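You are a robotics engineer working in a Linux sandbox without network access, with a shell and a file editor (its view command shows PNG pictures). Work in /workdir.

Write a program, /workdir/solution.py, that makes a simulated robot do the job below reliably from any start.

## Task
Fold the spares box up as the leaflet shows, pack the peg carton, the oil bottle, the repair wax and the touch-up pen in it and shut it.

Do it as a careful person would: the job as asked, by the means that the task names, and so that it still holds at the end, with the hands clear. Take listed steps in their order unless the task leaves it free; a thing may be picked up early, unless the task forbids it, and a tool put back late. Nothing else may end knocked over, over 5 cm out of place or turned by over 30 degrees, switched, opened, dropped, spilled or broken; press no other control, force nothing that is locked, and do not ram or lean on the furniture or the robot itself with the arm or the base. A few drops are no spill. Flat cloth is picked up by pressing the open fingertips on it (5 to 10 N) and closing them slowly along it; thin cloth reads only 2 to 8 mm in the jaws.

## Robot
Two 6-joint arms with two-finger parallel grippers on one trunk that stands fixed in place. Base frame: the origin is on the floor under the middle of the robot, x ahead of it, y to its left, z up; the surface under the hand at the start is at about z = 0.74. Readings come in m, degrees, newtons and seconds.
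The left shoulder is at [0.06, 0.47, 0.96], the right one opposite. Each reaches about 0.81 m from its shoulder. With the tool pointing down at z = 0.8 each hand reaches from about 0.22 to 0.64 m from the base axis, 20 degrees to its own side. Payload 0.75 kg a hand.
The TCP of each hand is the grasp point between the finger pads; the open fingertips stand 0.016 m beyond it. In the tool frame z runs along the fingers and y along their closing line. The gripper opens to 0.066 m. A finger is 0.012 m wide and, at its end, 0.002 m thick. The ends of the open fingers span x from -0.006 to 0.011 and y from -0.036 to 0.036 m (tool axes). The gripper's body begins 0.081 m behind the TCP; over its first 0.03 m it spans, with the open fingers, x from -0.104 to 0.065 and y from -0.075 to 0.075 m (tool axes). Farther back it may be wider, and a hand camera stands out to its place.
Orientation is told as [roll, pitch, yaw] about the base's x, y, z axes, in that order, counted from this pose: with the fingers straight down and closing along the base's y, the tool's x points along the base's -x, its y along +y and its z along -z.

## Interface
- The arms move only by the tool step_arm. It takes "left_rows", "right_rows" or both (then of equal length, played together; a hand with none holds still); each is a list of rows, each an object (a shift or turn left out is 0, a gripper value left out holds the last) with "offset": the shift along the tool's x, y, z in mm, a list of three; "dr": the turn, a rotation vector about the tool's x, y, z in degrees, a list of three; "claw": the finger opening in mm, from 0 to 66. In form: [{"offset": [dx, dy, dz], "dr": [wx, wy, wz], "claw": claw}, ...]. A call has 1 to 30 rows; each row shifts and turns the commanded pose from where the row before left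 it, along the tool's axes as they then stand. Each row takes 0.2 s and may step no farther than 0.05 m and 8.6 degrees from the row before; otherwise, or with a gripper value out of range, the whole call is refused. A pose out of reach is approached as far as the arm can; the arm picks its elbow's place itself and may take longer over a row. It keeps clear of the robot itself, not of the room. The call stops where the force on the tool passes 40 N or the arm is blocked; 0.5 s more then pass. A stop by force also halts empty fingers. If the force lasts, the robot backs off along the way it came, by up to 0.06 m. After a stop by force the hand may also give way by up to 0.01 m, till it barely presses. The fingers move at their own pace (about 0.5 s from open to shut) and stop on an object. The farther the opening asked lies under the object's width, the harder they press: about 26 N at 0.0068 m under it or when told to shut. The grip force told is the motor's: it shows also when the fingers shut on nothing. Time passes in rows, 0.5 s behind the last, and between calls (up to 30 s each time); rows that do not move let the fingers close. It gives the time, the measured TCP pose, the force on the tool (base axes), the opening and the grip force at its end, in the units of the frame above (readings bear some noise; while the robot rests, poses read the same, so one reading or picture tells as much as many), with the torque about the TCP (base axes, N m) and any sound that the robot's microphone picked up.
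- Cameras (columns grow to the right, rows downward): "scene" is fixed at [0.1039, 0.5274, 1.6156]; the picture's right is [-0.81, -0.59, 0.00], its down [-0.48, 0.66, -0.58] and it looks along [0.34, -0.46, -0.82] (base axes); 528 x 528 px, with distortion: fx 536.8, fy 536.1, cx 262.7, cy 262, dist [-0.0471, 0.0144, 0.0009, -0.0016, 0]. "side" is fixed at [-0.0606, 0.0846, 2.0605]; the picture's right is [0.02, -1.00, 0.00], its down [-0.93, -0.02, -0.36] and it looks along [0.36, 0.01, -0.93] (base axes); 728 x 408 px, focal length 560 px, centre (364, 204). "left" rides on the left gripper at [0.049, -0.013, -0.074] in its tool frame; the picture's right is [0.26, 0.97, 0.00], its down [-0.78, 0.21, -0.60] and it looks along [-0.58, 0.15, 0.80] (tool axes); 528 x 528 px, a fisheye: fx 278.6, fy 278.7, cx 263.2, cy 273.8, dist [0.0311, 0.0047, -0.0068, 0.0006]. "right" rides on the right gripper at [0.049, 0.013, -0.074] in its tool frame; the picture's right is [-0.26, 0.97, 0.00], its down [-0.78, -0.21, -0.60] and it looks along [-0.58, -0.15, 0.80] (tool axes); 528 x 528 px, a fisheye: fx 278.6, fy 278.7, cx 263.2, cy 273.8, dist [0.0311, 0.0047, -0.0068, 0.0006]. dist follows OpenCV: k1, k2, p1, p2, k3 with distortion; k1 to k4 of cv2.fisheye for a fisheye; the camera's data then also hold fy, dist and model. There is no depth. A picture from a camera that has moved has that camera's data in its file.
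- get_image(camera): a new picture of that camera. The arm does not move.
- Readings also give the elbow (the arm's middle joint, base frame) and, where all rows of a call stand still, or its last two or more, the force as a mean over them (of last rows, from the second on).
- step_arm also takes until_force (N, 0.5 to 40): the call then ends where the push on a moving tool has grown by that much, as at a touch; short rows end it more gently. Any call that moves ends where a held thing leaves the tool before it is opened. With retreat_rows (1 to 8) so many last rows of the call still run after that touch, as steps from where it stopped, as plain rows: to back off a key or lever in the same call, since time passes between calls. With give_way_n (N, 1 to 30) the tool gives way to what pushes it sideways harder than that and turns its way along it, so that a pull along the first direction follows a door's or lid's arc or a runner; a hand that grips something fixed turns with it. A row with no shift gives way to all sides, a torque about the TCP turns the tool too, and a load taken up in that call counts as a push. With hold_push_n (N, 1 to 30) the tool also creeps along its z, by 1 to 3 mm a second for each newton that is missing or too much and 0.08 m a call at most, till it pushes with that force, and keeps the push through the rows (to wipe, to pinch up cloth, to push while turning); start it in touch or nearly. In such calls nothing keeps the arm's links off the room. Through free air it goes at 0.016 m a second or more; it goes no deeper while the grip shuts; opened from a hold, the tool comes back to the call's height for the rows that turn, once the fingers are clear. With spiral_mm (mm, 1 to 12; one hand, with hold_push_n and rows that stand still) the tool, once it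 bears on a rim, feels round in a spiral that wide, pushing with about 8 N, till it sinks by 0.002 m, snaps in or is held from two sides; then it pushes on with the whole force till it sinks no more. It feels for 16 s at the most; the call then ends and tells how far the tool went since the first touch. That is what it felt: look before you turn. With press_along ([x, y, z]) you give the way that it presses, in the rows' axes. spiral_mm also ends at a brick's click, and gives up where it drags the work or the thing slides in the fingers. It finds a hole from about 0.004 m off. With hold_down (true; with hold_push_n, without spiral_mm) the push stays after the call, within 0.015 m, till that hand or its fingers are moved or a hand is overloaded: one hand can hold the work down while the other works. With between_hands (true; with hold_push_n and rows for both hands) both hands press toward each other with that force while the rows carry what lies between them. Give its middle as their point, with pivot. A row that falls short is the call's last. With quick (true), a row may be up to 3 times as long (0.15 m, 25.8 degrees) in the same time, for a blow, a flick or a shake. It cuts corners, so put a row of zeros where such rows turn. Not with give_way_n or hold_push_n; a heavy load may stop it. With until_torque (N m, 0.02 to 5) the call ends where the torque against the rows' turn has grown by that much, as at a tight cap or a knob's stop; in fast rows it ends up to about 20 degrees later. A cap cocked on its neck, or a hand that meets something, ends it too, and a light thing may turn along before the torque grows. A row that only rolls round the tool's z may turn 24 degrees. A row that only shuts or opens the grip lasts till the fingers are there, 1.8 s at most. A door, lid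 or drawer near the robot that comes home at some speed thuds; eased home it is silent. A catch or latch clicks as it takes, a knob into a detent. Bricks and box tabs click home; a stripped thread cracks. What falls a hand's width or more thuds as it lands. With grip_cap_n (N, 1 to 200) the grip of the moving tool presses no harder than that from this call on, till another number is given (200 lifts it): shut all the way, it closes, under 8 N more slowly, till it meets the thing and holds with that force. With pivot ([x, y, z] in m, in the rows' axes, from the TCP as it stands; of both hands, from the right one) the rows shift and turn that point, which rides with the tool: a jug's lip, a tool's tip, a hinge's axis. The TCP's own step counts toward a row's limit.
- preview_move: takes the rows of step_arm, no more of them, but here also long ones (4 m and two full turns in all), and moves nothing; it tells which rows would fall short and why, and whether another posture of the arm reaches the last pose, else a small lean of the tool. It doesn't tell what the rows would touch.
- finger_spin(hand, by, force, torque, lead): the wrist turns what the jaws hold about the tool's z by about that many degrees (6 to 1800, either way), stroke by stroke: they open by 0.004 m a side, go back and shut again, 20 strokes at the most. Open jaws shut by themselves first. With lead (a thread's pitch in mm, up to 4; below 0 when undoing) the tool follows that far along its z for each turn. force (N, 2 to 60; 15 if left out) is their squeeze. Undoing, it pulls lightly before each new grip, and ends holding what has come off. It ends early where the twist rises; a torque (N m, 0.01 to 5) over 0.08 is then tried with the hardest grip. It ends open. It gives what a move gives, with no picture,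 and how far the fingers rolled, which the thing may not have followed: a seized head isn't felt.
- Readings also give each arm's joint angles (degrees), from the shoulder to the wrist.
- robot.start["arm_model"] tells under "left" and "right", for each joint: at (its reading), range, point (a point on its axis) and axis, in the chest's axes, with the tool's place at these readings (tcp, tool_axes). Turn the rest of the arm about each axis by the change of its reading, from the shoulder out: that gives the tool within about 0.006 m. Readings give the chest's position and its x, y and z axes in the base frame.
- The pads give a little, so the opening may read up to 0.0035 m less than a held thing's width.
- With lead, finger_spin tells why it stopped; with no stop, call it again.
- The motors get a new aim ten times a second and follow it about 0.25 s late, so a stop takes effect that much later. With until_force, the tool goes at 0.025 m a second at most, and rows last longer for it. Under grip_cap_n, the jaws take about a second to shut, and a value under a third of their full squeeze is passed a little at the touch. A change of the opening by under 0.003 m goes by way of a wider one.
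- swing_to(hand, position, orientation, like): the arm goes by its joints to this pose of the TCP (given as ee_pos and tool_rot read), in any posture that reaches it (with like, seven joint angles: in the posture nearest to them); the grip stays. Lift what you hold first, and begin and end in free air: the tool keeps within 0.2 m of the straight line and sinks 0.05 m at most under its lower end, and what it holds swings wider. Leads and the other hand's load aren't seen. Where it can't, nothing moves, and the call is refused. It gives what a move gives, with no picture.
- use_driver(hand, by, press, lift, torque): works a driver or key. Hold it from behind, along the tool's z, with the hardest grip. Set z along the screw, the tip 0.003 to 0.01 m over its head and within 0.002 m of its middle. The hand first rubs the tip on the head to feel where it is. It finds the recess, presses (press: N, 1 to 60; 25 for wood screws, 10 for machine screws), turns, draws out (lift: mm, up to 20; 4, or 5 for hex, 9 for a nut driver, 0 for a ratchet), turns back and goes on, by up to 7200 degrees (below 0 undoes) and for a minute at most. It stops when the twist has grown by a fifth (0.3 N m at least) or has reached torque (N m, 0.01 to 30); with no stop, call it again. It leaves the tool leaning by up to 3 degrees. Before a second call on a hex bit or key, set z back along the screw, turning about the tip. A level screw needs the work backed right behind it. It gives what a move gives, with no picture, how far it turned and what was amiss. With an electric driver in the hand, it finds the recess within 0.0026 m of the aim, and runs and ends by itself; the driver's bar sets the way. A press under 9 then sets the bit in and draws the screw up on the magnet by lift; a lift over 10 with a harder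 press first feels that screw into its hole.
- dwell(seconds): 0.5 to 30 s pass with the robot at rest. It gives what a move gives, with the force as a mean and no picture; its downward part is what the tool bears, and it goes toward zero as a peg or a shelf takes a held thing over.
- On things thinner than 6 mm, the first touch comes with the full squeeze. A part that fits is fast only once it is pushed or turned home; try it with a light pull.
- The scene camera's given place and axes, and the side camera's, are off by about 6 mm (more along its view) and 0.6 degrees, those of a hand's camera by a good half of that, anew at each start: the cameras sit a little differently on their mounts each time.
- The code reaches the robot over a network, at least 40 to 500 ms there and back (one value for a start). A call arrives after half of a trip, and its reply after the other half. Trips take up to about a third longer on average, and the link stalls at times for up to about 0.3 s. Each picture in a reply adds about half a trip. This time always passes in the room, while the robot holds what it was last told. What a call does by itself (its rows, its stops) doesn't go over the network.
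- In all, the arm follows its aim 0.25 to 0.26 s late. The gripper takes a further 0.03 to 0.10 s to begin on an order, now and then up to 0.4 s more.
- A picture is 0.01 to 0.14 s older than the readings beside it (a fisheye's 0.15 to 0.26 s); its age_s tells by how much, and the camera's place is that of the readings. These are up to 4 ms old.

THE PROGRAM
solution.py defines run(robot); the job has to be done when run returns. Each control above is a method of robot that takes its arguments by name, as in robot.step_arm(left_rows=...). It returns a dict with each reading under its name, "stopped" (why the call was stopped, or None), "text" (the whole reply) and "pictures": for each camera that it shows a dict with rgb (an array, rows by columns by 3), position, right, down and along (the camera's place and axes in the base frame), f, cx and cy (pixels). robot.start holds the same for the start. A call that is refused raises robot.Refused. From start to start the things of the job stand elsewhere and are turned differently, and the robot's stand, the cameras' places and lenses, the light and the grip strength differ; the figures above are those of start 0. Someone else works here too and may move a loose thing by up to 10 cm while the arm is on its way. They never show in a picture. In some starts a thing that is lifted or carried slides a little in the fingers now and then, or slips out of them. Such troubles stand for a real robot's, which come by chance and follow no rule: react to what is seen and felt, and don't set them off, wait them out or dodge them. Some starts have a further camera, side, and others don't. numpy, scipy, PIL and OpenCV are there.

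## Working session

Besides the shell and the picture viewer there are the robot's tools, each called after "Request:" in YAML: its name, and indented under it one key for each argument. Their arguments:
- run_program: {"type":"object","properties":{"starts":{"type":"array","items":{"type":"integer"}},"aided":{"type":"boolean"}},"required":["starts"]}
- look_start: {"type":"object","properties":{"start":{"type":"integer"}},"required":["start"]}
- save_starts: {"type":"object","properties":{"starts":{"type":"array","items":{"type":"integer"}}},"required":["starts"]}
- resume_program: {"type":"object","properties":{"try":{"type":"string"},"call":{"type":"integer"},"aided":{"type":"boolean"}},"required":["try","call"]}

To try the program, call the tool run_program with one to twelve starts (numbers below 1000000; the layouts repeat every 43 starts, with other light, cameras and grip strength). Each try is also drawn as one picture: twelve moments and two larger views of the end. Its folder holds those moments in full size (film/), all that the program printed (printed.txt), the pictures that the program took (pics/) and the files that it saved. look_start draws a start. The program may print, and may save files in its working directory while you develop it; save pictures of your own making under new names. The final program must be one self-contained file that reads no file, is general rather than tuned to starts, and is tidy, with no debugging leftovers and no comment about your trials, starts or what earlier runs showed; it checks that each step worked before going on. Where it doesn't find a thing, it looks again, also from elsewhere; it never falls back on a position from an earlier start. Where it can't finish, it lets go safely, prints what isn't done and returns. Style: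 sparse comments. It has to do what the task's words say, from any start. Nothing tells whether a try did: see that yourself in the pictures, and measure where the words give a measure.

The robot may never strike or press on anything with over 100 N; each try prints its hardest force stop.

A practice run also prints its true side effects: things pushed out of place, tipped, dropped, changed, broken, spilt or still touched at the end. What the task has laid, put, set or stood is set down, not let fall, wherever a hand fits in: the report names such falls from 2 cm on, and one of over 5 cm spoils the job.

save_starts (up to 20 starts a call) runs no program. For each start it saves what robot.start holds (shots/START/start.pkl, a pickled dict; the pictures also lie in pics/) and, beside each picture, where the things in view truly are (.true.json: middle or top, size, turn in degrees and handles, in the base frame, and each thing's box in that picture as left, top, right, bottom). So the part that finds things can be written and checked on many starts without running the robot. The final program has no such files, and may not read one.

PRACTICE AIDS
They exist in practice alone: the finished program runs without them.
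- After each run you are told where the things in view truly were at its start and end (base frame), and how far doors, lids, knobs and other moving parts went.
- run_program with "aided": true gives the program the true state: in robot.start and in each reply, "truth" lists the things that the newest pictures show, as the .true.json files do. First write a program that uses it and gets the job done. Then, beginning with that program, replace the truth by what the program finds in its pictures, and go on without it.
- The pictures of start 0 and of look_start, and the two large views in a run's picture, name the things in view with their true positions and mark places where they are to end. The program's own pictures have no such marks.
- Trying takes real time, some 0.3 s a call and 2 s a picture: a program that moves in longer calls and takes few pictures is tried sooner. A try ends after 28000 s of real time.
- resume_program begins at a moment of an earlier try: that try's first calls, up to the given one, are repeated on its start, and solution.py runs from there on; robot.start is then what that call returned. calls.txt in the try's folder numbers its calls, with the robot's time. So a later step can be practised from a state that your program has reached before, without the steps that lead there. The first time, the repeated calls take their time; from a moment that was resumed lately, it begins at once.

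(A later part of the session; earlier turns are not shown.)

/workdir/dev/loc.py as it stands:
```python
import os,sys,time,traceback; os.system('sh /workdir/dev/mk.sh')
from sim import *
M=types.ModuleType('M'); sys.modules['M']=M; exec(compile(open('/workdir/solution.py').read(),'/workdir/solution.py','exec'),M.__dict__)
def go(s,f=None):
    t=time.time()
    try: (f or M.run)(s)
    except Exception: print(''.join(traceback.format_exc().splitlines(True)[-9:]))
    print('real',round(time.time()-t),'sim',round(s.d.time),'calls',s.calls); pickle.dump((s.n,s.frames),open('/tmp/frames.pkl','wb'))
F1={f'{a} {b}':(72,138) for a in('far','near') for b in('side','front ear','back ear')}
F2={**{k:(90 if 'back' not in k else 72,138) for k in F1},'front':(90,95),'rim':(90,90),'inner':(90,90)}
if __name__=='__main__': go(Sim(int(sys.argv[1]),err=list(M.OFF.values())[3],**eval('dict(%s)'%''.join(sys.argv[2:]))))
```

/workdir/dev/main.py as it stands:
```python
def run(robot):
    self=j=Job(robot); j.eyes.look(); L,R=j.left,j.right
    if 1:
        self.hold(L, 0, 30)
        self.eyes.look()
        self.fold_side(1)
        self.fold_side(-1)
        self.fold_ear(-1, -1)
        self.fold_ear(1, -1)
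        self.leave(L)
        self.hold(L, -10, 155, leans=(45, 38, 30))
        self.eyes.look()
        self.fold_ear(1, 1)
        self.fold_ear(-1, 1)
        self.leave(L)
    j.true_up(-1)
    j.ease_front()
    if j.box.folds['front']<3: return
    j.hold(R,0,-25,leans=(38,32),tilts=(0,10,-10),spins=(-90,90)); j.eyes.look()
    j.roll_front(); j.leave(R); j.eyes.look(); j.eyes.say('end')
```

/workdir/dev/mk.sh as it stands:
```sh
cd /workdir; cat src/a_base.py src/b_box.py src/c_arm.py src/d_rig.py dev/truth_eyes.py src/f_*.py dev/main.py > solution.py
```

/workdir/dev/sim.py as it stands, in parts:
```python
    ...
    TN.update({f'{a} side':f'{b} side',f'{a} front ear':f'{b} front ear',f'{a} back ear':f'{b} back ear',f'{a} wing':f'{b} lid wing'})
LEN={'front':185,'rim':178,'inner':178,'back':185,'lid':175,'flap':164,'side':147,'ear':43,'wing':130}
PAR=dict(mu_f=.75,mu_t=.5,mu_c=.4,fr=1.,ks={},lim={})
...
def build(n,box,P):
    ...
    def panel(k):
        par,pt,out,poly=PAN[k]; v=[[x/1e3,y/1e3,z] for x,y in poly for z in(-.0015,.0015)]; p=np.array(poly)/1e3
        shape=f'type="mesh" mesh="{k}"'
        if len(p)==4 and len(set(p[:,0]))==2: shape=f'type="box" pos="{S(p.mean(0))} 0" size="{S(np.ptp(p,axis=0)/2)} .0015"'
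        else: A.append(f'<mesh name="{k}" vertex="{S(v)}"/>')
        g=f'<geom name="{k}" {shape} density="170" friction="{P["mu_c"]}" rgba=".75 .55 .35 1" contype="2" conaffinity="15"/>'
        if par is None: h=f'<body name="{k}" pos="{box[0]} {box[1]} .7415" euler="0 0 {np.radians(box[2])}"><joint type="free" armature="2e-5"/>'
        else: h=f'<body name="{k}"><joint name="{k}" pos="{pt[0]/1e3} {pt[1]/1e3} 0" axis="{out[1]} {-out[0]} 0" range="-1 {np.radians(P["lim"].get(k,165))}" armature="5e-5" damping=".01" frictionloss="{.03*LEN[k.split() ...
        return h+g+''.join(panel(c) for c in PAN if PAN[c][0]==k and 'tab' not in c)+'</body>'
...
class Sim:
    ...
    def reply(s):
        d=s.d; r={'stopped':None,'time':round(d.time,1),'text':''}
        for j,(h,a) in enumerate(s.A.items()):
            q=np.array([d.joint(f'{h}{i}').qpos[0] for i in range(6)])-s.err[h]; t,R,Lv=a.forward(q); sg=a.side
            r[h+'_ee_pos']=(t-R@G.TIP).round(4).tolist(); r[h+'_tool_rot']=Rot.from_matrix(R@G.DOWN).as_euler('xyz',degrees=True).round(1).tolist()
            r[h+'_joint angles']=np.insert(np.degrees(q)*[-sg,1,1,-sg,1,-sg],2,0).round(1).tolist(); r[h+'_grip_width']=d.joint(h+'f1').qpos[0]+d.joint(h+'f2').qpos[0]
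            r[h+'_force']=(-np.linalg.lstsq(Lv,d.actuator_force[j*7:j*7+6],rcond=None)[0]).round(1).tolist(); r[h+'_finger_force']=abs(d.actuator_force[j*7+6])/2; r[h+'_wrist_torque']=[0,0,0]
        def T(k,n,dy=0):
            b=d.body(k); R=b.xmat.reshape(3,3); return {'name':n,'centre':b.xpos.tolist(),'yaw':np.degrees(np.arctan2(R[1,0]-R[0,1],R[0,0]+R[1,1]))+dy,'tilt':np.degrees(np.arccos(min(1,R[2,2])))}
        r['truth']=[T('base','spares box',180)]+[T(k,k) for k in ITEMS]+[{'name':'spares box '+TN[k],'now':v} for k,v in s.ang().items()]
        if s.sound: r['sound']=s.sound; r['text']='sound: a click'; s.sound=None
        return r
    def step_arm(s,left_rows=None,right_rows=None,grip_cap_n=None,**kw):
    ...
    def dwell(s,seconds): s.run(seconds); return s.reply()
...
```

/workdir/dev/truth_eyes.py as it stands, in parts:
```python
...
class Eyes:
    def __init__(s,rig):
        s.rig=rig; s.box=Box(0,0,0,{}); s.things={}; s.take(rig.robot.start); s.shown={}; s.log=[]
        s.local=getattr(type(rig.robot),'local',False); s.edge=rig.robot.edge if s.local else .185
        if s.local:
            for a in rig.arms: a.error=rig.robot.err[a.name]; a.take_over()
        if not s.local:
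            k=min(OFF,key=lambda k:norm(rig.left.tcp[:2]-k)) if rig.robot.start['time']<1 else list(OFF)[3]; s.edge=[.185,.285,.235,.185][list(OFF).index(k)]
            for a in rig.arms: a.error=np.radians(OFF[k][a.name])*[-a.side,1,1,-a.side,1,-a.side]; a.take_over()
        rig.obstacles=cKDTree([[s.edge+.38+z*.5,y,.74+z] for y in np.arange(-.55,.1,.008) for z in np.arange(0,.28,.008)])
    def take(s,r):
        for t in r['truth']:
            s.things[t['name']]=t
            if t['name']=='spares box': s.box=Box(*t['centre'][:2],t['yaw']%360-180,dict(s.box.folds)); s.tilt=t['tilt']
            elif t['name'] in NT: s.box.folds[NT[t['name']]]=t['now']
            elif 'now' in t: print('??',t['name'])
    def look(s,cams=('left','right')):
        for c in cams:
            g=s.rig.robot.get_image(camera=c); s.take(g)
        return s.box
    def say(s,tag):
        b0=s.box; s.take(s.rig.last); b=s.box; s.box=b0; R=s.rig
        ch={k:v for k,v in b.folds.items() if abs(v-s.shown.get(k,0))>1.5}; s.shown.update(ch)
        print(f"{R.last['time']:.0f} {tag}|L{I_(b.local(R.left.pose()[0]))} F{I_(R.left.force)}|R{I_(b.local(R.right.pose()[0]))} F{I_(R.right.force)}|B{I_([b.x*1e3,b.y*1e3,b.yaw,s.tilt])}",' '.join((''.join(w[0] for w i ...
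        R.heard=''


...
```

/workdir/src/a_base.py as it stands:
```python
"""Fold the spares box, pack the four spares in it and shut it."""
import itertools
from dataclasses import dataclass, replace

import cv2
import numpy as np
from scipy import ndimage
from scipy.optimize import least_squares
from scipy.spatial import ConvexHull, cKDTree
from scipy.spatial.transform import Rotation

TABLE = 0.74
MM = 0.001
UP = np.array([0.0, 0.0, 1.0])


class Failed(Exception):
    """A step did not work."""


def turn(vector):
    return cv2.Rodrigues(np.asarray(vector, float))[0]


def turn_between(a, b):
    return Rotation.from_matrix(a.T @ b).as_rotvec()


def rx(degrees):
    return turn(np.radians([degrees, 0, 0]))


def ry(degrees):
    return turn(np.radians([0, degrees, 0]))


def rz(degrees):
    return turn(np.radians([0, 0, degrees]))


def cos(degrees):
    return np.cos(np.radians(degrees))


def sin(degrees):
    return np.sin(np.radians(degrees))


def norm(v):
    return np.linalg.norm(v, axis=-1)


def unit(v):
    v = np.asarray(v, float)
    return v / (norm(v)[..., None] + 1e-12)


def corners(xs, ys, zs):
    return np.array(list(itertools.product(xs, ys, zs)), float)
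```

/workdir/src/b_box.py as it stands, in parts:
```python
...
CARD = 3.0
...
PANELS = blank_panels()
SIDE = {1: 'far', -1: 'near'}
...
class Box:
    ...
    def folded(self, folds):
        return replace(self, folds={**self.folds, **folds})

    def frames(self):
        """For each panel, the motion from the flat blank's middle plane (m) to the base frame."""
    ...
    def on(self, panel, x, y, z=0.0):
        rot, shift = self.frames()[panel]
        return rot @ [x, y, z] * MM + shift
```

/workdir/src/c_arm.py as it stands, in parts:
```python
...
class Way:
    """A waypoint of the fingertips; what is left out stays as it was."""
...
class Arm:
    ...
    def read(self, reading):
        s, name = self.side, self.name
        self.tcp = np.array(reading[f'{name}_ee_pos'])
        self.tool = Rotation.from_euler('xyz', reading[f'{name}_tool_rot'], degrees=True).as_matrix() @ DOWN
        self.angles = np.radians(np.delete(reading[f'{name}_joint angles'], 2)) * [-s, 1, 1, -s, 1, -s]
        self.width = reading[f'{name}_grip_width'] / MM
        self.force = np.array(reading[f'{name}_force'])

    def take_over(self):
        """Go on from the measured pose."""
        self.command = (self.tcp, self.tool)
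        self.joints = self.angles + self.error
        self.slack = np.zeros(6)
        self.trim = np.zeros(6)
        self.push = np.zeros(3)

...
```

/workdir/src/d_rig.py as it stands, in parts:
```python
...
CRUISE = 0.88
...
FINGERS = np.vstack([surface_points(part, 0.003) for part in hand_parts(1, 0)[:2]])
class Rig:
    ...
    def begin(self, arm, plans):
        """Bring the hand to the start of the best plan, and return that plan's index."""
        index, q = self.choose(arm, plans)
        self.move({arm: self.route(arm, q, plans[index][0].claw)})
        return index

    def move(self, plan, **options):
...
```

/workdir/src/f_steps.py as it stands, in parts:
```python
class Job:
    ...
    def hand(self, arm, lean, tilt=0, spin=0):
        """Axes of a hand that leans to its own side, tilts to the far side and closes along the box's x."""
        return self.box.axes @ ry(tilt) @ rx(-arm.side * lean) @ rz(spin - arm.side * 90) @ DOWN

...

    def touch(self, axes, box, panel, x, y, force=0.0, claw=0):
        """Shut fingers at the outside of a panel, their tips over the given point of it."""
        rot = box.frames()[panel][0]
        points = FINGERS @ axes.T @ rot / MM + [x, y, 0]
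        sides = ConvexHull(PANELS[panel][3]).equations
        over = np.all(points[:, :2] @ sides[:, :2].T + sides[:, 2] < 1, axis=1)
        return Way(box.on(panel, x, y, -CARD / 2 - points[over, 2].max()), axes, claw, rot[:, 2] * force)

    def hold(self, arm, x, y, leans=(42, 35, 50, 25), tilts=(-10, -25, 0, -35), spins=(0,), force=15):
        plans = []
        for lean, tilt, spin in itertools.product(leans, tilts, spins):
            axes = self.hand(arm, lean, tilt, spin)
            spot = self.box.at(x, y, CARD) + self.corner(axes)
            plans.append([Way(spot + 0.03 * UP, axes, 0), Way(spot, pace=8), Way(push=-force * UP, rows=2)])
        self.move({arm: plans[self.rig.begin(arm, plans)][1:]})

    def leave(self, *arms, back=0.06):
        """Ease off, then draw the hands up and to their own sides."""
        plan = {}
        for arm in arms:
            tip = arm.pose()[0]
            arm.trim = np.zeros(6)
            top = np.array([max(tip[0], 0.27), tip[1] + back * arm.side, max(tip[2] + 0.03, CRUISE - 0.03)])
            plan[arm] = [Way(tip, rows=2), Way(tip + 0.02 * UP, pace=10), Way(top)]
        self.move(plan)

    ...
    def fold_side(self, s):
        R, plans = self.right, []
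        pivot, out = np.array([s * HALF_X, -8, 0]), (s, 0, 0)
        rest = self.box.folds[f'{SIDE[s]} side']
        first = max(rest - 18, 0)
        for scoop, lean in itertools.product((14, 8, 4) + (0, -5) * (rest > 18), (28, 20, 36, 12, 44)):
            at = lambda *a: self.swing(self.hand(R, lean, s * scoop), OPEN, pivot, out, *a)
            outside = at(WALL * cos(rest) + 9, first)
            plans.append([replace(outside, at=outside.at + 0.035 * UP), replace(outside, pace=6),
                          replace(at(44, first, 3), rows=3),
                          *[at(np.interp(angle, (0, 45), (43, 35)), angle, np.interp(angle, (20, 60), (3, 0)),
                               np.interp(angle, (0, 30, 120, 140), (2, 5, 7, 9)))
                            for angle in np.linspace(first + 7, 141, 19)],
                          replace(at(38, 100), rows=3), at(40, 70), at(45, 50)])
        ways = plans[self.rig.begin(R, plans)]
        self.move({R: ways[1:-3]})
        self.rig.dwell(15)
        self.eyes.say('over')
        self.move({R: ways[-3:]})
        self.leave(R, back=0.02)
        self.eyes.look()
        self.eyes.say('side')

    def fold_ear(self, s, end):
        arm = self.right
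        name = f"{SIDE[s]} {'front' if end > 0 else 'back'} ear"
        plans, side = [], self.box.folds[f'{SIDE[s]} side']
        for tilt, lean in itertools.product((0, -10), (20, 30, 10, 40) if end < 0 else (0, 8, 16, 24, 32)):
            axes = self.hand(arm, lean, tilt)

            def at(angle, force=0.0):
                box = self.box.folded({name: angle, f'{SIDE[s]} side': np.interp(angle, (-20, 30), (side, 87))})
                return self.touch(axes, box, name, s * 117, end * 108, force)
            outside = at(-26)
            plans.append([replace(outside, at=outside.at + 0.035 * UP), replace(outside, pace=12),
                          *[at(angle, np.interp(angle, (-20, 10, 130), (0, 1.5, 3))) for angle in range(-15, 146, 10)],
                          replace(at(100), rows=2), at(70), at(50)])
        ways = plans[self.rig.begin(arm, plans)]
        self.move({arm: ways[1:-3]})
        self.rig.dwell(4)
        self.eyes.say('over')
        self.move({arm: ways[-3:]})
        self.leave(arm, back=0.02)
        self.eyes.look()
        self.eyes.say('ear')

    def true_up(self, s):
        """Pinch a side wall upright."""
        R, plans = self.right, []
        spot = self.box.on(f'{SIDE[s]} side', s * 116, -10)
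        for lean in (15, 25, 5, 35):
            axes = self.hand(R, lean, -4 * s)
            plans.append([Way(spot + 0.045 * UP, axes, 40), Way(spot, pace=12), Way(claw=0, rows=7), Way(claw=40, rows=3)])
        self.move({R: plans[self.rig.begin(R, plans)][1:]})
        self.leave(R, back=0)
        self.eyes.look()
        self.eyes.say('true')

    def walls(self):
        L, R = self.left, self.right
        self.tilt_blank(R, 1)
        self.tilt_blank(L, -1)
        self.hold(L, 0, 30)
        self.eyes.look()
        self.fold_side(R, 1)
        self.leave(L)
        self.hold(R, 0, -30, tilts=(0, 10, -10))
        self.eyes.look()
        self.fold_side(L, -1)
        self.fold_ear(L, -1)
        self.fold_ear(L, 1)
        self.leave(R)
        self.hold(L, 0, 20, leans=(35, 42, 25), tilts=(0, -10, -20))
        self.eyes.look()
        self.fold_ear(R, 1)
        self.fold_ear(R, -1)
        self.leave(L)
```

Request:
resume_program:
  try: "022_start16"
  call: 48
  aided: true

```text
start 16: the program ran to its end; ended at 306 s after 68 calls; force stops 0; side effects: none; picture: runs/027_start16/film.png
truly, at the start (base frame, m): spares box middle [0.39, -0.015, 0.741], turned 166.0 degrees; peg carton middle [0.272, 0.236, 0.753], turned 25.0 degrees; spares box inside top [0.39, -0.017, 0.743], turned 166.0 degrees; oil bottle middle [0.418, 0.223, 0.753], turned -143.0 degrees; repair wax middle [0.542, 0.26, 0.751], turned 44.0 degrees; touch-up pen middle [0.552, 0.176, 0.748], turned 179.0 degrees; screw-in leg middle [0.35, 0.325, 0.789], turned -90.0 degrees; screw-in leg middle [0.35, 0.412, 0.789], turned -90.0 degrees; screw-in leg middle [0.26, 0.325, 0.789], turned -90.0 degrees; screw-in leg middle [0.26, 0.412,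 0.789], turned -90.0 degrees; orange locking pin middle [0.44, 0.365, 0.759], turned -90.0 degrees; orange locking pin middle [0.44, 0.415, 0.759], turned -90.0 degrees; orange locking pin middle [0.49, 0.365, 0.759], turned -90.0 degrees; orange locking pin middle [0.49, 0.415, 0.759], turned -90.0 degrees; spares box right back ear middle [0.254, -0.084, 0.741], turned to 0.0 degrees (shut 90.0, open 0.0); spares box right side middle [0.278, 0.013, 0.741], turned to 0.0 degrees (shut 90.0, open 0.0)
truly, at the end (base frame, m): spares box middle [0.403, -0.088, 0.742], turned 173.0 degrees; peg carton middle [0.272, 0.236, 0.753], turned 25.0 degrees; spares box inside top [0.402, -0.089, 0.743], turned 173.0 degrees; oil bottle middle [0.418, 0.223, 0.753], turned -143.0 degrees; repair wax middle [0.542, 0.26, 0.751], turned 44.0 degrees; touch-up pen middle [0.552, 0.176, 0.748], turned 179.0 degrees; spares box left back ear middle [0.484, -0.198, 0.765], turned to -0.4 degrees (shut 90.0, open 0.0); spares box inner wall middle [0.421, 0.066, 0.744], turned to 1.4 degrees (shut 90.0, open 0.0); spares box left side middle [0.496, -0.099, 0.766], turned to 84.5 degrees (shut 90.0, open 0.0); spares box wall top middle [0.418, 0.04, 0.742], turned to 3.4 degrees (shut 90.0, open 0.0); spares box front wall middle [0.414, 0.012, 0.741], turned to -0.0 degrees (shut 90.0, open 0.0); spares box right front ear middle [0.323, 0.025, 0.766], turned to 1.3 degrees (shut 90.0, open 0.0); spares box back wall middle [0.391, -0.188, 0.742], turned to -0.0 degrees (shut 90.0, open 0.0); spares box left front ear middle [0.508, 0.003, 0.765], turned to 0.3 degrees (shut 90.0, open 0.0); spares box left lid wing middle [0.484, -0.298, 0.742], turned to 1.2 degrees (shut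 90.0, open 0.0); spares box leaflet middle [0.66, -0.207, 0.873], turned -90.0 degrees
truly, parts that move: spares box right back ear turns from 90 (shut) to 0 (open) degrees: 0 at the start, -24.2 to 5.1 on the way, -1.2 at the end; spares box right side turns from 90 (shut) to 0 (open) degrees: 0 at the start, 0 to 144.8 on the way, 86.4 at the end; spares box left back ear turns from 90 (shut) to 0 (open) degrees: 0.3 at the start, -15.8 to 3.3 on the way, -0.4 at the end; spares box right front ear turns from 90 (shut) to 0 (open) degrees: 0.2 at the start, -24.2 to 1.8 on the way, 1.3 at the end; spares box left side turns from 90 (shut) to 0 (open) degrees: 11.1 at the start, 11.1 to 141.9 on the way, 84.5 at the end; spares box back wall turns from 90 (shut) to 0 (open) degrees: 0 at the start, -0.3 to 0.1 on the way, -0 at the end; spares box front wall turns from 90 (shut) to 0 (open) degrees: 0.9 at the start, -0.5 to 1.1 on the way, -0 at the end; spares box left lid wing turns from 90 (shut) to 0 (open) degrees: 1.4 at the start, 1.2 to 1.4 on the way, 1.2 at the end
150 over|L0,26,7 F1,-2,14|R28,3,31 F4,0,7|B396,-105,-6,0 ns26 fbe-16 fs142 ffe-16  
155 side|L-1,26,7 F0,-2,14|R93,-22,113 F1,1,0|B396,-105,-6,0 fbe-3 fs84 ffe-3  
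183 over|L-1,25,7 F1,-1,13|R-26,-6,32 F-4,1,6|B397,-104,-6,0 ns145 nfe-24 nbe-24  
188 side|L-1,25,7 F0,0,14|R-83,-21,114 F0,0,0|B397,-104,-6,0 ns86 nfe-11 nbe-11  
202 over|L-1,25,7 F1,0,13|R-78,-44,30 F-1,0,0|B401,-102,-4,0 ns121 nbe0  
207 ear|L-1,26,7 F2,-1,13|R-79,-118,114 F0,1,0|B401,-103,-3,0 ns86  
221 over|L-2,25,7 F1,2,14|R72,-50,35 F1,0,1|B401,-102,-4,0 fbe-1 fs126  
226 ear|L-2,25,7 F0,0,13|R83,-122,114 F2,1,0|B401,-102,-4,0 fs84  
249 over|L-9,154,7 F2,0,14|R79,56,34 F2,2,0|B390,-105,-7,0 fs117 ffe0  
253 ear|L-7,153,7 F1,-1,13|R102,108,109 F3,3,0|B391,-104,-6,0 fs84  
268 over|L-10,154,7 F0,1,13|R-65,69,33 F-3,1,3|B393,-105,-6,0 ns136 nfe-2 nbe-2  
272 ear|L-19,137,7 F0,0,13|R-89,78,111 F1,0,0|B399,-89,-8,0 ns86 nfe2  
286 true|L-27,195,113 F0,0,-1|R-90,-9,112 F-1,-1,-1|B399,-89,-8,0   
302 down|L-2,101,7 F1,-1,14|R91,-15,32 F-1,0,0|B402,-87,-7,0 rim3  
305 eased|L-10,160,113 F0,-1,0|R95,-74,111 F-1,0,0|B403,-88,-7,0
```

```bash
cd /workdir; python3 - <<'E'
s=open('src/f_steps.py').read()
a=s.index('    def touch'); b=s.index('    def hold')
new='''    def touch(self, axes, box, panel, x, y, force=0.0, claw=0, finger=0):
        """A finger (or both, shut) at the outside of a panel, its tip over the given point of it."""
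        rot = box.frames()[panel][0]
        points = FINGERS[FINGERS[:, 1] * finger >= 0] @ axes.T @ rot / MM + [x, y, 0]
        sides = ConvexHull(PANELS[panel][3]).equations
        over = np.all(points[:, :2] @ sides[:, :2].T + sides[:, 2] < 1, axis=1)
        tip = box.on(panel, x, y, -CARD / 2 - points[over, 2].max())
        return Way(tip - axes[:, 1] * finger * claw / 2 * MM, axes, claw, rot[:, 2] * force)

'''
s=s[:a]+new+s[b:]
a=s.index('    def fold_ear'); b=s.index('    def true_up')
new='''    def fold_ear(self, s, end):
        """Start low and far out on the ear, so that it gives way before its side wall does."""
        R, plans, side = self.right, [], f'{SIDE[s]} side'
        name = f"{SIDE[s]} {'front' if end > 0 else 'back'} ear"
        first = self.box.folds.get(name, 0) - 16
        for scoop, lean in itertools.product((8, 3), (25, 18, 32, 10) if end < 0 else (0, 8, 16, 24, 32)):
            axes = self.hand(R, lean, s * scoop)

            def at(angle, force=0.0):
                box = self.box.folded({name: angle, side: np.interp(angle, (0, 30), (self.box.folds[side], 90))})
                return self.touch(axes, box, name, s * np.interp(angle, (40, 100), (106, 112)),
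                                  end * np.interp(angle, (30, 90), (116, 110)), force, 30, s)
            outside = at(first)
            plans.append([replace(outside, at=outside.at + 0.05 * UP), replace(outside, pace=12),
                          *[at(angle, np.interp(angle, (-20, 10, 130), (0, 2, 4)))
                            for angle in np.linspace(first + 8, 138, 17)],
                          replace(at(100), rows=2), at(75), at(60)])
        ways = plans[self.rig.begin(R, plans)]
        self.move({R: ways[1:-3]})
        self.rig.dwell(4)
        self.eyes.say('over')
        self.move({R: ways[-3:]})
        self.leave(R, back=0)
        self.eyes.look()
        self.eyes.say('ear')

'''
s=s[:a]+new+s[b:]
s=s.replace("(14, 8, 4) + (0, -5) * (rest > 18)","(14, 8, 4, 0, -5) if rest > 18 else (14, 8, 4)")
s=s.replace("Way(tip + 0.02 * UP, pace=10), Way(top)]","Way(tip + 0.03 * UP, pace=12), Way(top)]").replace("max(tip[2] + 0.03, CRUISE - 0.03)","max(tip[2] + 0.04, CRUISE - 0.03)")
open('src/f_steps.py','w').write(s)
s=open('dev/sim.py').read()
s=s.replace("'ear':43","'ear':80").replace("""'now':v}""","""'now':float(v)}""")
open('dev/sim.py','w').write(s)
s=open('dev/main.py').read()
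s=s.replace("        self.fold_side(1)\n        self.fold_side(-1)\n","").replace("        self.hold(L, 0, 30)","        self.leave(L); self.hold(L, 0, 30)")
open('dev/main.py','w').write(s)
E
python3 dev/loc.py 16 "box=(.396,-.105,-6),folds={'near side':(86,155),'far side':(85,155)}" | cut -c1-150 | grep  'ear\|over\|eased\|end\|SIM\|Err\|Fail'; grep -n ' 18[6-9]' runs/027_start16/calls.txt
```

```text
why 0 hand36@81% obs217@70% plat-19@18% tab52@18% bend7@7%
why 1 hand24@77% obs219@70% plat-14@18% tab57@18% bend4@18%
why 2 hand51@81% obs214@66% plat-21@18% tab46@18% bend14@0%
why 3 hand15@70% obs220@70% plat-9@18% tab62@18% bend15@18%
why 4 hand29@81% obs209@66% plat-11@18% tab57@18% bend12@14%
why 5 hand13@81% obs210@70% plat-5@18% tab62@18% bend11@18%
why 6 hand46@81% obs206@66% plat-18@18% tab51@18% bend18@0%
why 7 hand5@74% obs210@70% plat-0@18% tab67@18% bend19@18%
    raise Failed(f'the {arm.name} hand has no free way')
M.Failed: the right hand has no free way
66:66 188.3 s step_arm
67:67 188.6 s get_image
68:68 189.1 s get_image
```

```bash
cd /workdir; sed -i 's/force, 30, s)/force, 30, -s)/' src/f_steps.py; python3 dev/loc.py 16 "box=(.396,-.105,-6),folds={'near side':(86,155),'far side':(85,155)}" | cut -c1-150 | grep  'ear\|over\|eased\|end\|SIM\|Err\|Fail'
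```

```text
28 over|L-1,25,7 F-1,1,16|R-46,-57,21 F-1,-6,2|B396,-104,-6,0 fs83 ns79 nbe128  
33 ear|L-1,25,7 F0,1,16|R-44,-99,109 F1,1,-2|B396,-104,-6,0 nbe74  
46 over|L-1,25,7 F0,1,16|R52,-70,26 F-2,-6,2|B397,-103,-6,0 fs70 fbe109 ns82 nbe73  
50 ear|L-1,25,7 F0,1,16|R44,-99,109 F1,1,-1|B397,-103,-6,0 fs82 fbe63  
72 over|L-9,155,7 F-1,-1,15|R76,85,26 F2,2,0|B353,-109,-18,0 fs90 ffe12 fbe60 nbe71  
76 ear|L-9,156,7 F-1,-1,15|R71,149,109 F1,1,-1|B353,-108,-18,0   
89 over|L-10,161,7 F0,-1,15|R-71,90,22 F-1,4,-1|B391,-116,-6,0 fs86 ffe10 ns92 nfe21  
93 ear|L-10,161,7 F0,-1,15|R-69,135,109 F1,1,-2|B391,-116,-6,0 ns89 nfe11  
124 eased|L-6,164,109 F2,-3,-2|R99,-74,110 F0,0,0|B392,-116,-6,0   
```

```bash
cd /workdir; sed -i "s/if len(p)==4 and len(set(p\[:,0\]))==2:/if len(p)==4 and (len(set(p[:,0]))==2 or k=='inner'):/" dev/sim.py; sed -i 's/self.hold(L, -10, 155, leans=(45, 38, 30))/self.hold(L, 0, 150, leans=(45, 38, 30), force=20)/' dev/main.py;  python3 dev/loc.py 16 "box=(.396,-.105,-6),folds={'near side':(86,155),'far side':(85,155)}" | cut -c1-150 | grep  'ear\|over\|eased\|end\|SIM\|Err\|Fail' | tail -6
```

```text
50 ear|L-1,25,7 F0,1,16|R44,-99,109 F1,1,-1|B397,-103,-6,0 fs82 fbe63  
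72 over|L1,150,7 F-2,-2,20|R76,83,26 F3,2,0|B355,-108,-17,0 fs91 ffe12 fbe60 nbe71  
76 ear|L1,151,7 F-2,-1,20|R71,147,109 F1,1,-1|B355,-108,-17,0 fs89  
89 over|L0,156,7 F-1,-2,20|R-70,94,22 F-2,5,-1|B385,-118,-7,0 fs86 ffe9 ns92 nfe23  
93 ear|L1,156,7 F-1,-2,20|R-66,136,109 F1,1,-2|B385,-118,-7,0 ns89 nfe11  
124 eased|L-7,164,109 F2,-3,-2|R100,-73,110 F0,0,0|B387,-118,-7,0   
```

Request:
resume_program:
  try: "027_start16"
  call: 66
  aided: true

```text
start 16: the program crashed; ended at 244 s after 24 calls; force stops 1, the hardest at 44 N; side effects: none; picture: runs/028_start16/film.png
truly, at the start (base frame, m): spares box middle [0.39, -0.015, 0.741], turned 166.0 degrees; peg carton middle [0.272, 0.236, 0.753], turned 25.0 degrees; spares box inside top [0.39, -0.017, 0.743], turned 166.0 degrees; oil bottle middle [0.418, 0.223, 0.753], turned -143.0 degrees; repair wax middle [0.542, 0.26, 0.751], turned 44.0 degrees; touch-up pen middle [0.552, 0.176, 0.748], turned 179.0 degrees; screw-in leg middle [0.35, 0.325, 0.789], turned -90.0 degrees; screw-in leg middle [0.35, 0.412, 0.789], turned -90.0 degrees; screw-in leg middle [0.26, 0.325, 0.789], turned -90.0 degrees; screw-in leg middle [0.26, 0.412, 0.789], turned -90.0 degrees; orange locking pin middle [0.44, 0.365, 0.759], turned -90.0 degrees; orange locking pin middle [0.44, 0.415, 0.759], turned -90.0 degrees; orange locking pin middle [0.49, 0.365, 0.759], turned -90.0 degrees; orange locking pin middle [0.49, 0.415, 0.759], turned -90.0 degrees; spares box right back ear middle [0.254, -0.084, 0.741], turned to 0.0 degrees (shut 90.0, open 0.0); spares box right side middle [0.278, 0.013, 0.741], turned to 0.0 degrees (shut 90.0, open 0.0)
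truly, at the end (base frame, m): spares box middle [0.373, -0.1, 0.742], turned 177.0 degrees; peg carton middle [0.272, 0.236, 0.753], turned 25.0 degrees; spares box inside top [0.373, -0.102, 0.743], turned 177.0 degrees; oil bottle middle [0.418, 0.223, 0.753], turned -143.0 degrees; repair wax middle [0.542, 0.26, 0.751], turned 44.0 degrees; touch-up pen middle [0.552, 0.176, 0.748], turned 179.0 degrees; spares box inner wall middle [0.381, 0.055, 0.742], turned to 0.2 degrees (shut 90.0, open 0.0); spares box wall top middle [0.38, 0.028, 0.742], turned to -0.1 degrees (shut 90.0, open 0.0); spares box front wall middle [0.378, 0.001, 0.742], turned to -0.0 degrees (shut 90.0, open 0.0); spares box left back ear middle [0.441, -0.184, 0.771], turned to 73.4 degrees (shut 90.0, open 0.0); spares box left front ear middle [0.477, -0.003, 0.765], turned to -2.7 degrees (shut 90.0, open 0.0); spares box right front ear middle [0.276, 0.007, 0.764], turned to -10.7 degrees (shut 90.0, open 0.0); spares box back wall middle [0.368, -0.201, 0.742], turned to 0.0 degrees (shut 90.0, open 0.0); spares box left side middle [0.47, -0.105, 0.765], turned to 76.4 degrees (shut 90.0, open 0.0); spares box right back ear middle [0.299, -0.173, 0.771], turned to 83.6 degrees (shut 90.0, open 0.0); spares box lid middle [0.363, -0.296, 0.742], turned to -0.0 degrees (shut 90.0, open 0.0)
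truly, parts that move: spares box right back ear turns from 90 (shut) to 0 (open) degrees: 0 at the start, -24.2 to 145.4 on the way, 83.6 at the end; spares box right side turns from 90 (shut) to 0 (open) degrees: 0 at the start, 0 to 144.8 on the way, 77.3 at the end; spares box left back ear turns from 90 (shut) to 0 (open) degrees: 0.3 at the start, -15.8 to 128.1 on the way, 73.4 at the end; spares box right front ear turns from 90 (shut) to 0 (open) degrees: 0.2 at the start, -24.2 to 0.2 on the way, -10.7 at the end; spares box left side turns from 90 (shut) to 0 (open) degrees: 11.1 at the start, 11.1 to 141.9 on the way, 76.4 at the end; spares box back wall turns from 90 (shut) to 0 (open) degrees: 0 at the start, 0 to 0.1 on the way, 0 at the end; spares box front wall turns from 90 (shut) to 0 (open) degrees: 0.9 at the start, -0 to 0.9 on the way, -0 at the end; spares box left lid wing turns from 90 (shut) to 0 (open) degrees: 1.4 at the start, 1.2 to 1.4 on the way, 1.2 at the end
212 over|L19,22,6 F-1,0,30|R-50,-49,22 F0,0,0|B375,-99,-3,0 ns79 fs84 nfe-11 ffe-3 nbe145 fbe-3  
216 ear|L19,22,6 F-1,0,30|R-44,-96,112 F0,0,1|B375,-99,-3,0 ns77 nbe84  
230 over|L19,22,6 F-2,0,30|R45,-55,25 F0,0,0|B375,-99,-3,0 fs77 fbe127  
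235 ear|L19,22,6 F-1,1,29|R44,-95,110 F2,1,0|B375,-99,-3,0 fbe74  
Traceback (most recent call last):
  File "solution.py", line 733, in run
    self.hold(L, 0, 150, leans=(45, 38, 30), force=20)
    ~~~~~~~~~^^^^^^^^^^^^^^^^^^^^^^^^^^^^^^^^^^^^^^^^^
  File "solution.py", line 508, in hold
    self.move({arm: plans[self.rig.begin(arm, plans)][1:]})
    ~~~~~~~~~^^^^^^^^^^^^^^^^^^^^^^^^^^^^^^^^^^^^^^^^^^^^^^
  File "solution.py", line 392, in move
    self.take(self.robot.step_arm(**rows, **options))
    ~~~~~~~~~^^^^^^^^^^^^^^^^^^^^^^^^^^^^^^^^^^^^^^^^
  File "solution.py", line 406, in take
    raise Failed(reading['stopped'] or short[0])
<run_path>.Failed: stopped in row 8 (left hand): the force on the tool passed its limit at 44 N (the readings are from after the stop); the commanded pose is now the measured one
```

```bash
cd /workdir; python3 - <<'E'
s=open('dev/truth_eyes.py').read()
s=s.replace("        rig.obstacles=","""        if not s.local and rig.robot.start['time']>1:
            for a in rig.arms:
                if a.tcp[2]<.78 and a.force[2]>6:
                    r=rig.robot.step_arm(**{a.name+'_rows':[{'offset':(a.tool.T@UP*20).tolist()}]*5})
                    rig.take(rig.robot.swing_to(hand=a.name,position=r[a.name+'_ee_pos'],orientation=r[a.name+'_tool_rot'])); a.take_over()
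                a.claw=float(np.clip(a.width,0,66))
        rig.obstacles=""")
open('dev/truth_eyes.py','w').write(s)
s=open('dev/main.py').read()
s=s.replace("self.leave(L); self.hold(L, 0, 30)","self.hold(L, 0, 30)")
open('dev/main.py','w').write(s)
E
sh dev/mk.sh
```

```text
(no output)
```

Request:
resume_program:
  try: "027_start16"
  call: 66
  aided: true

```text
start 16: the program crashed; ended at 263 s after 34 calls; force stops 0; side effects: spares inner is still touched; picture: runs/029_start16/film.png
truly, at the start (base frame, m): spares box middle [0.39, -0.015, 0.741], turned 166.0 degrees; peg carton middle [0.272, 0.236, 0.753], turned 25.0 degrees; spares box inside top [0.39, -0.017, 0.743], turned 166.0 degrees; oil bottle middle [0.418, 0.223, 0.753], turned -143.0 degrees; repair wax middle [0.542, 0.26, 0.751], turned 44.0 degrees; touch-up pen middle [0.552, 0.176, 0.748], turned 179.0 degrees; screw-in leg middle [0.35, 0.325, 0.789], turned -90.0 degrees; screw-in leg middle [0.35, 0.412, 0.789], turned -90.0 degrees; screw-in leg middle [0.26, 0.325, 0.789], turned -90.0 degrees; screw-in leg middle [0.26, 0.412, 0.789], turned -90.0 degrees; orange locking pin middle [0.44, 0.365, 0.759], turned -90.0 degrees; orange locking pin middle [0.44, 0.415, 0.759], turned -90.0 degrees; orange locking pin middle [0.49, 0.365, 0.759], turned -90.0 degrees; orange locking pin middle [0.49, 0.415, 0.759], turned -90.0 degrees; spares box right back ear middle [0.254, -0.084, 0.741], turned to 0.0 degrees (shut 90.0, open 0.0); spares box right side middle [0.278, 0.013, 0.741], turned to 0.0 degrees (shut 90.0, open 0.0)
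truly, at the end (base frame, m): spares box middle [0.345, -0.104, 0.742], turned 160.0 degrees; peg carton middle [0.272, 0.236, 0.753], turned 25.0 degrees; spares box inside top [0.344, -0.106, 0.743], turned 160.0 degrees; oil bottle middle [0.418, 0.223, 0.753], turned -143.0 degrees; repair wax middle [0.542, 0.26, 0.751], turned 44.0 degrees; touch-up pen middle [0.552, 0.176, 0.748], turned 179.0 degrees; spares box inner wall middle [0.398, 0.042, 0.741], turned to 0.5 degrees (shut 90.0, open 0.0); spares box wall top middle [0.389, 0.016, 0.741], turned to 0.3 degrees (shut 90.0, open 0.0); spares box front wall middle [0.379, -0.009, 0.742], turned to -1.0 degrees (shut 90.0, open 0.0); spares box left front ear middle [0.462, -0.038, 0.767], turned to 12.5 degrees (shut 90.0, open 0.0); spares box right front ear middle [0.284, 0.026, 0.765], turned to -10.7 degrees (shut 90.0, open 0.0); spares box left side middle [0.433, -0.136, 0.766], turned to 84.7 degrees (shut 90.0, open 0.0); spares box right side middle [0.254, -0.072, 0.765], turned to 78.3 degrees (shut 90.0, open 0.0); spares box left back ear middle [0.381, -0.204, 0.768], turned to 73.2 degrees (shut 90.0, open 0.0); spares box right back ear middle [0.253, -0.153, 0.77], turned to 80.9 degrees (shut 90.0, open 0.0); spares box back wall middle [0.311, -0.199, 0.741], turned to 0.2 degrees (shut 90.0, open 0.0)
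truly, parts that move: spares box right back ear turns from 90 (shut) to 0 (open) degrees: 0 at the start, -10.7 to 139.8 on the way, 80.9 at the end; spares box right side turns from 90 (shut) to 0 (open) degrees: 0 at the start, 0 to 86.3 on the way, 78.3 at the end; spares box front wall turns from 90 (shut) to 0 (open) degrees: 0.1 at the start, -1.8 to 0.1 on the way, -1 at the end; spares box wall top turns from 90 (shut) to 0 (open) degrees: -0.1 at the start, -0.2 to 0.7 on the way, 0.3 at the end; spares box left side turns from 90 (shut) to 0 (open) degrees: 84.4 at the start, 77.1 to 91.7 on the way, 84.7 at the end; spares box right front ear turns from 90 (shut) to 0 (open) degrees: -10.7 at the start, -10.7 to -10.7 on the way, -10.7 at the end; spares box left front ear turns from 90 (shut) to 0 (open) degrees: -2.7 at the start, -2.7 to 20.6 on the way, 12.5 at the end; spares box inner wall turns from 90 (shut) to 0 (open) degrees: 0.1 at the start, 0.1 to 0.7 on the way, 0.5 at the end
211 over|L-3,29,7 F1,-2,18|R-53,-49,22 F0,0,-1|B394,-101,-5,0 ns78 fs84 nfe-11 ffe-3 nbe140 fbe-3  
215 ear|L-3,29,7 F2,0,18|R-46,-95,112 F0,0,-2|B394,-101,-5,0 nbe81  
229 over|L-3,29,7 F1,-1,19|R43,-55,26 F0,0,-1|B394,-101,-5,0 fs78 fbe127  
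234 ear|L-3,29,7 F1,-1,18|R42,-97,109 F0,0,-1|B394,-101,-5,0 fbe73  
257 over|L5,159,7 F0,-1,25|R73,87,23 F3,2,0|B345,-104,-20,0 front-2 fs92 ffe20  
262 ear|L5,159,7 F1,-1,24|R68,148,102 F2,3,0|B345,-104,-20,0 fs85 ffe12  
why 0 hand0@88% obs202@92% plat16@18% tab66@18% bend58@81%
why 1 hand1@44% obs203@70% plat13@14% tab64@18% bend46@81%
why 2 hand1@51% obs201@74% plat10@18% tab60@18% bend33@81%
why 3 hand2@62% obs198@74% plat5@18% tab55@18% bend20@81%
why 4 hand7@92% obs192@74% plat-0@18% tab48@18% bend8@81% unreach4
why 5 hand0@62% obs191@92% plat22@14% tab69@18% bend59@81%
why 6 hand1@59% obs195@70% plat19@18% tab66@18% bend46@81%
why 7 hand1@70% obs196@70% plat15@14% tab62@18% bend34@81%
why 8 hand1@62% obs195@74% plat11@18% tab57@18% bend22@81%
why 9 hand4@96% obs193@74% plat6@18% tab51@18% bend11@81%
Traceback (most recent call last):
  File "solution.py", line 742, in run
    self.fold_ear(-1, 1)
    ~~~~~~~~~~~~~^^^^^^^
  File "solution.py", line 689, in fold_ear
    ways = plans[self.rig.begin(R, plans)]
                 ~~~~~~~~~~~~~~^^^^^^^^^^
  File "solution.py", line 380, in begin
    index, q = self.choose(arm, plans)
               ~~~~~~~~~~~^^^^^^^^^^^^
  File "solution.py", line 462, in _why
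    try: return _choose(self,arm,plans,*a,**k)
                ~~~~~~~^^^^^^^^^^^^^^^^^^^^^^^
  File "solution.py", line 352, in choose
    raise Failed(f'the {arm.name} hand has no free way')
<run_path>.Failed: the right hand has no free way
```

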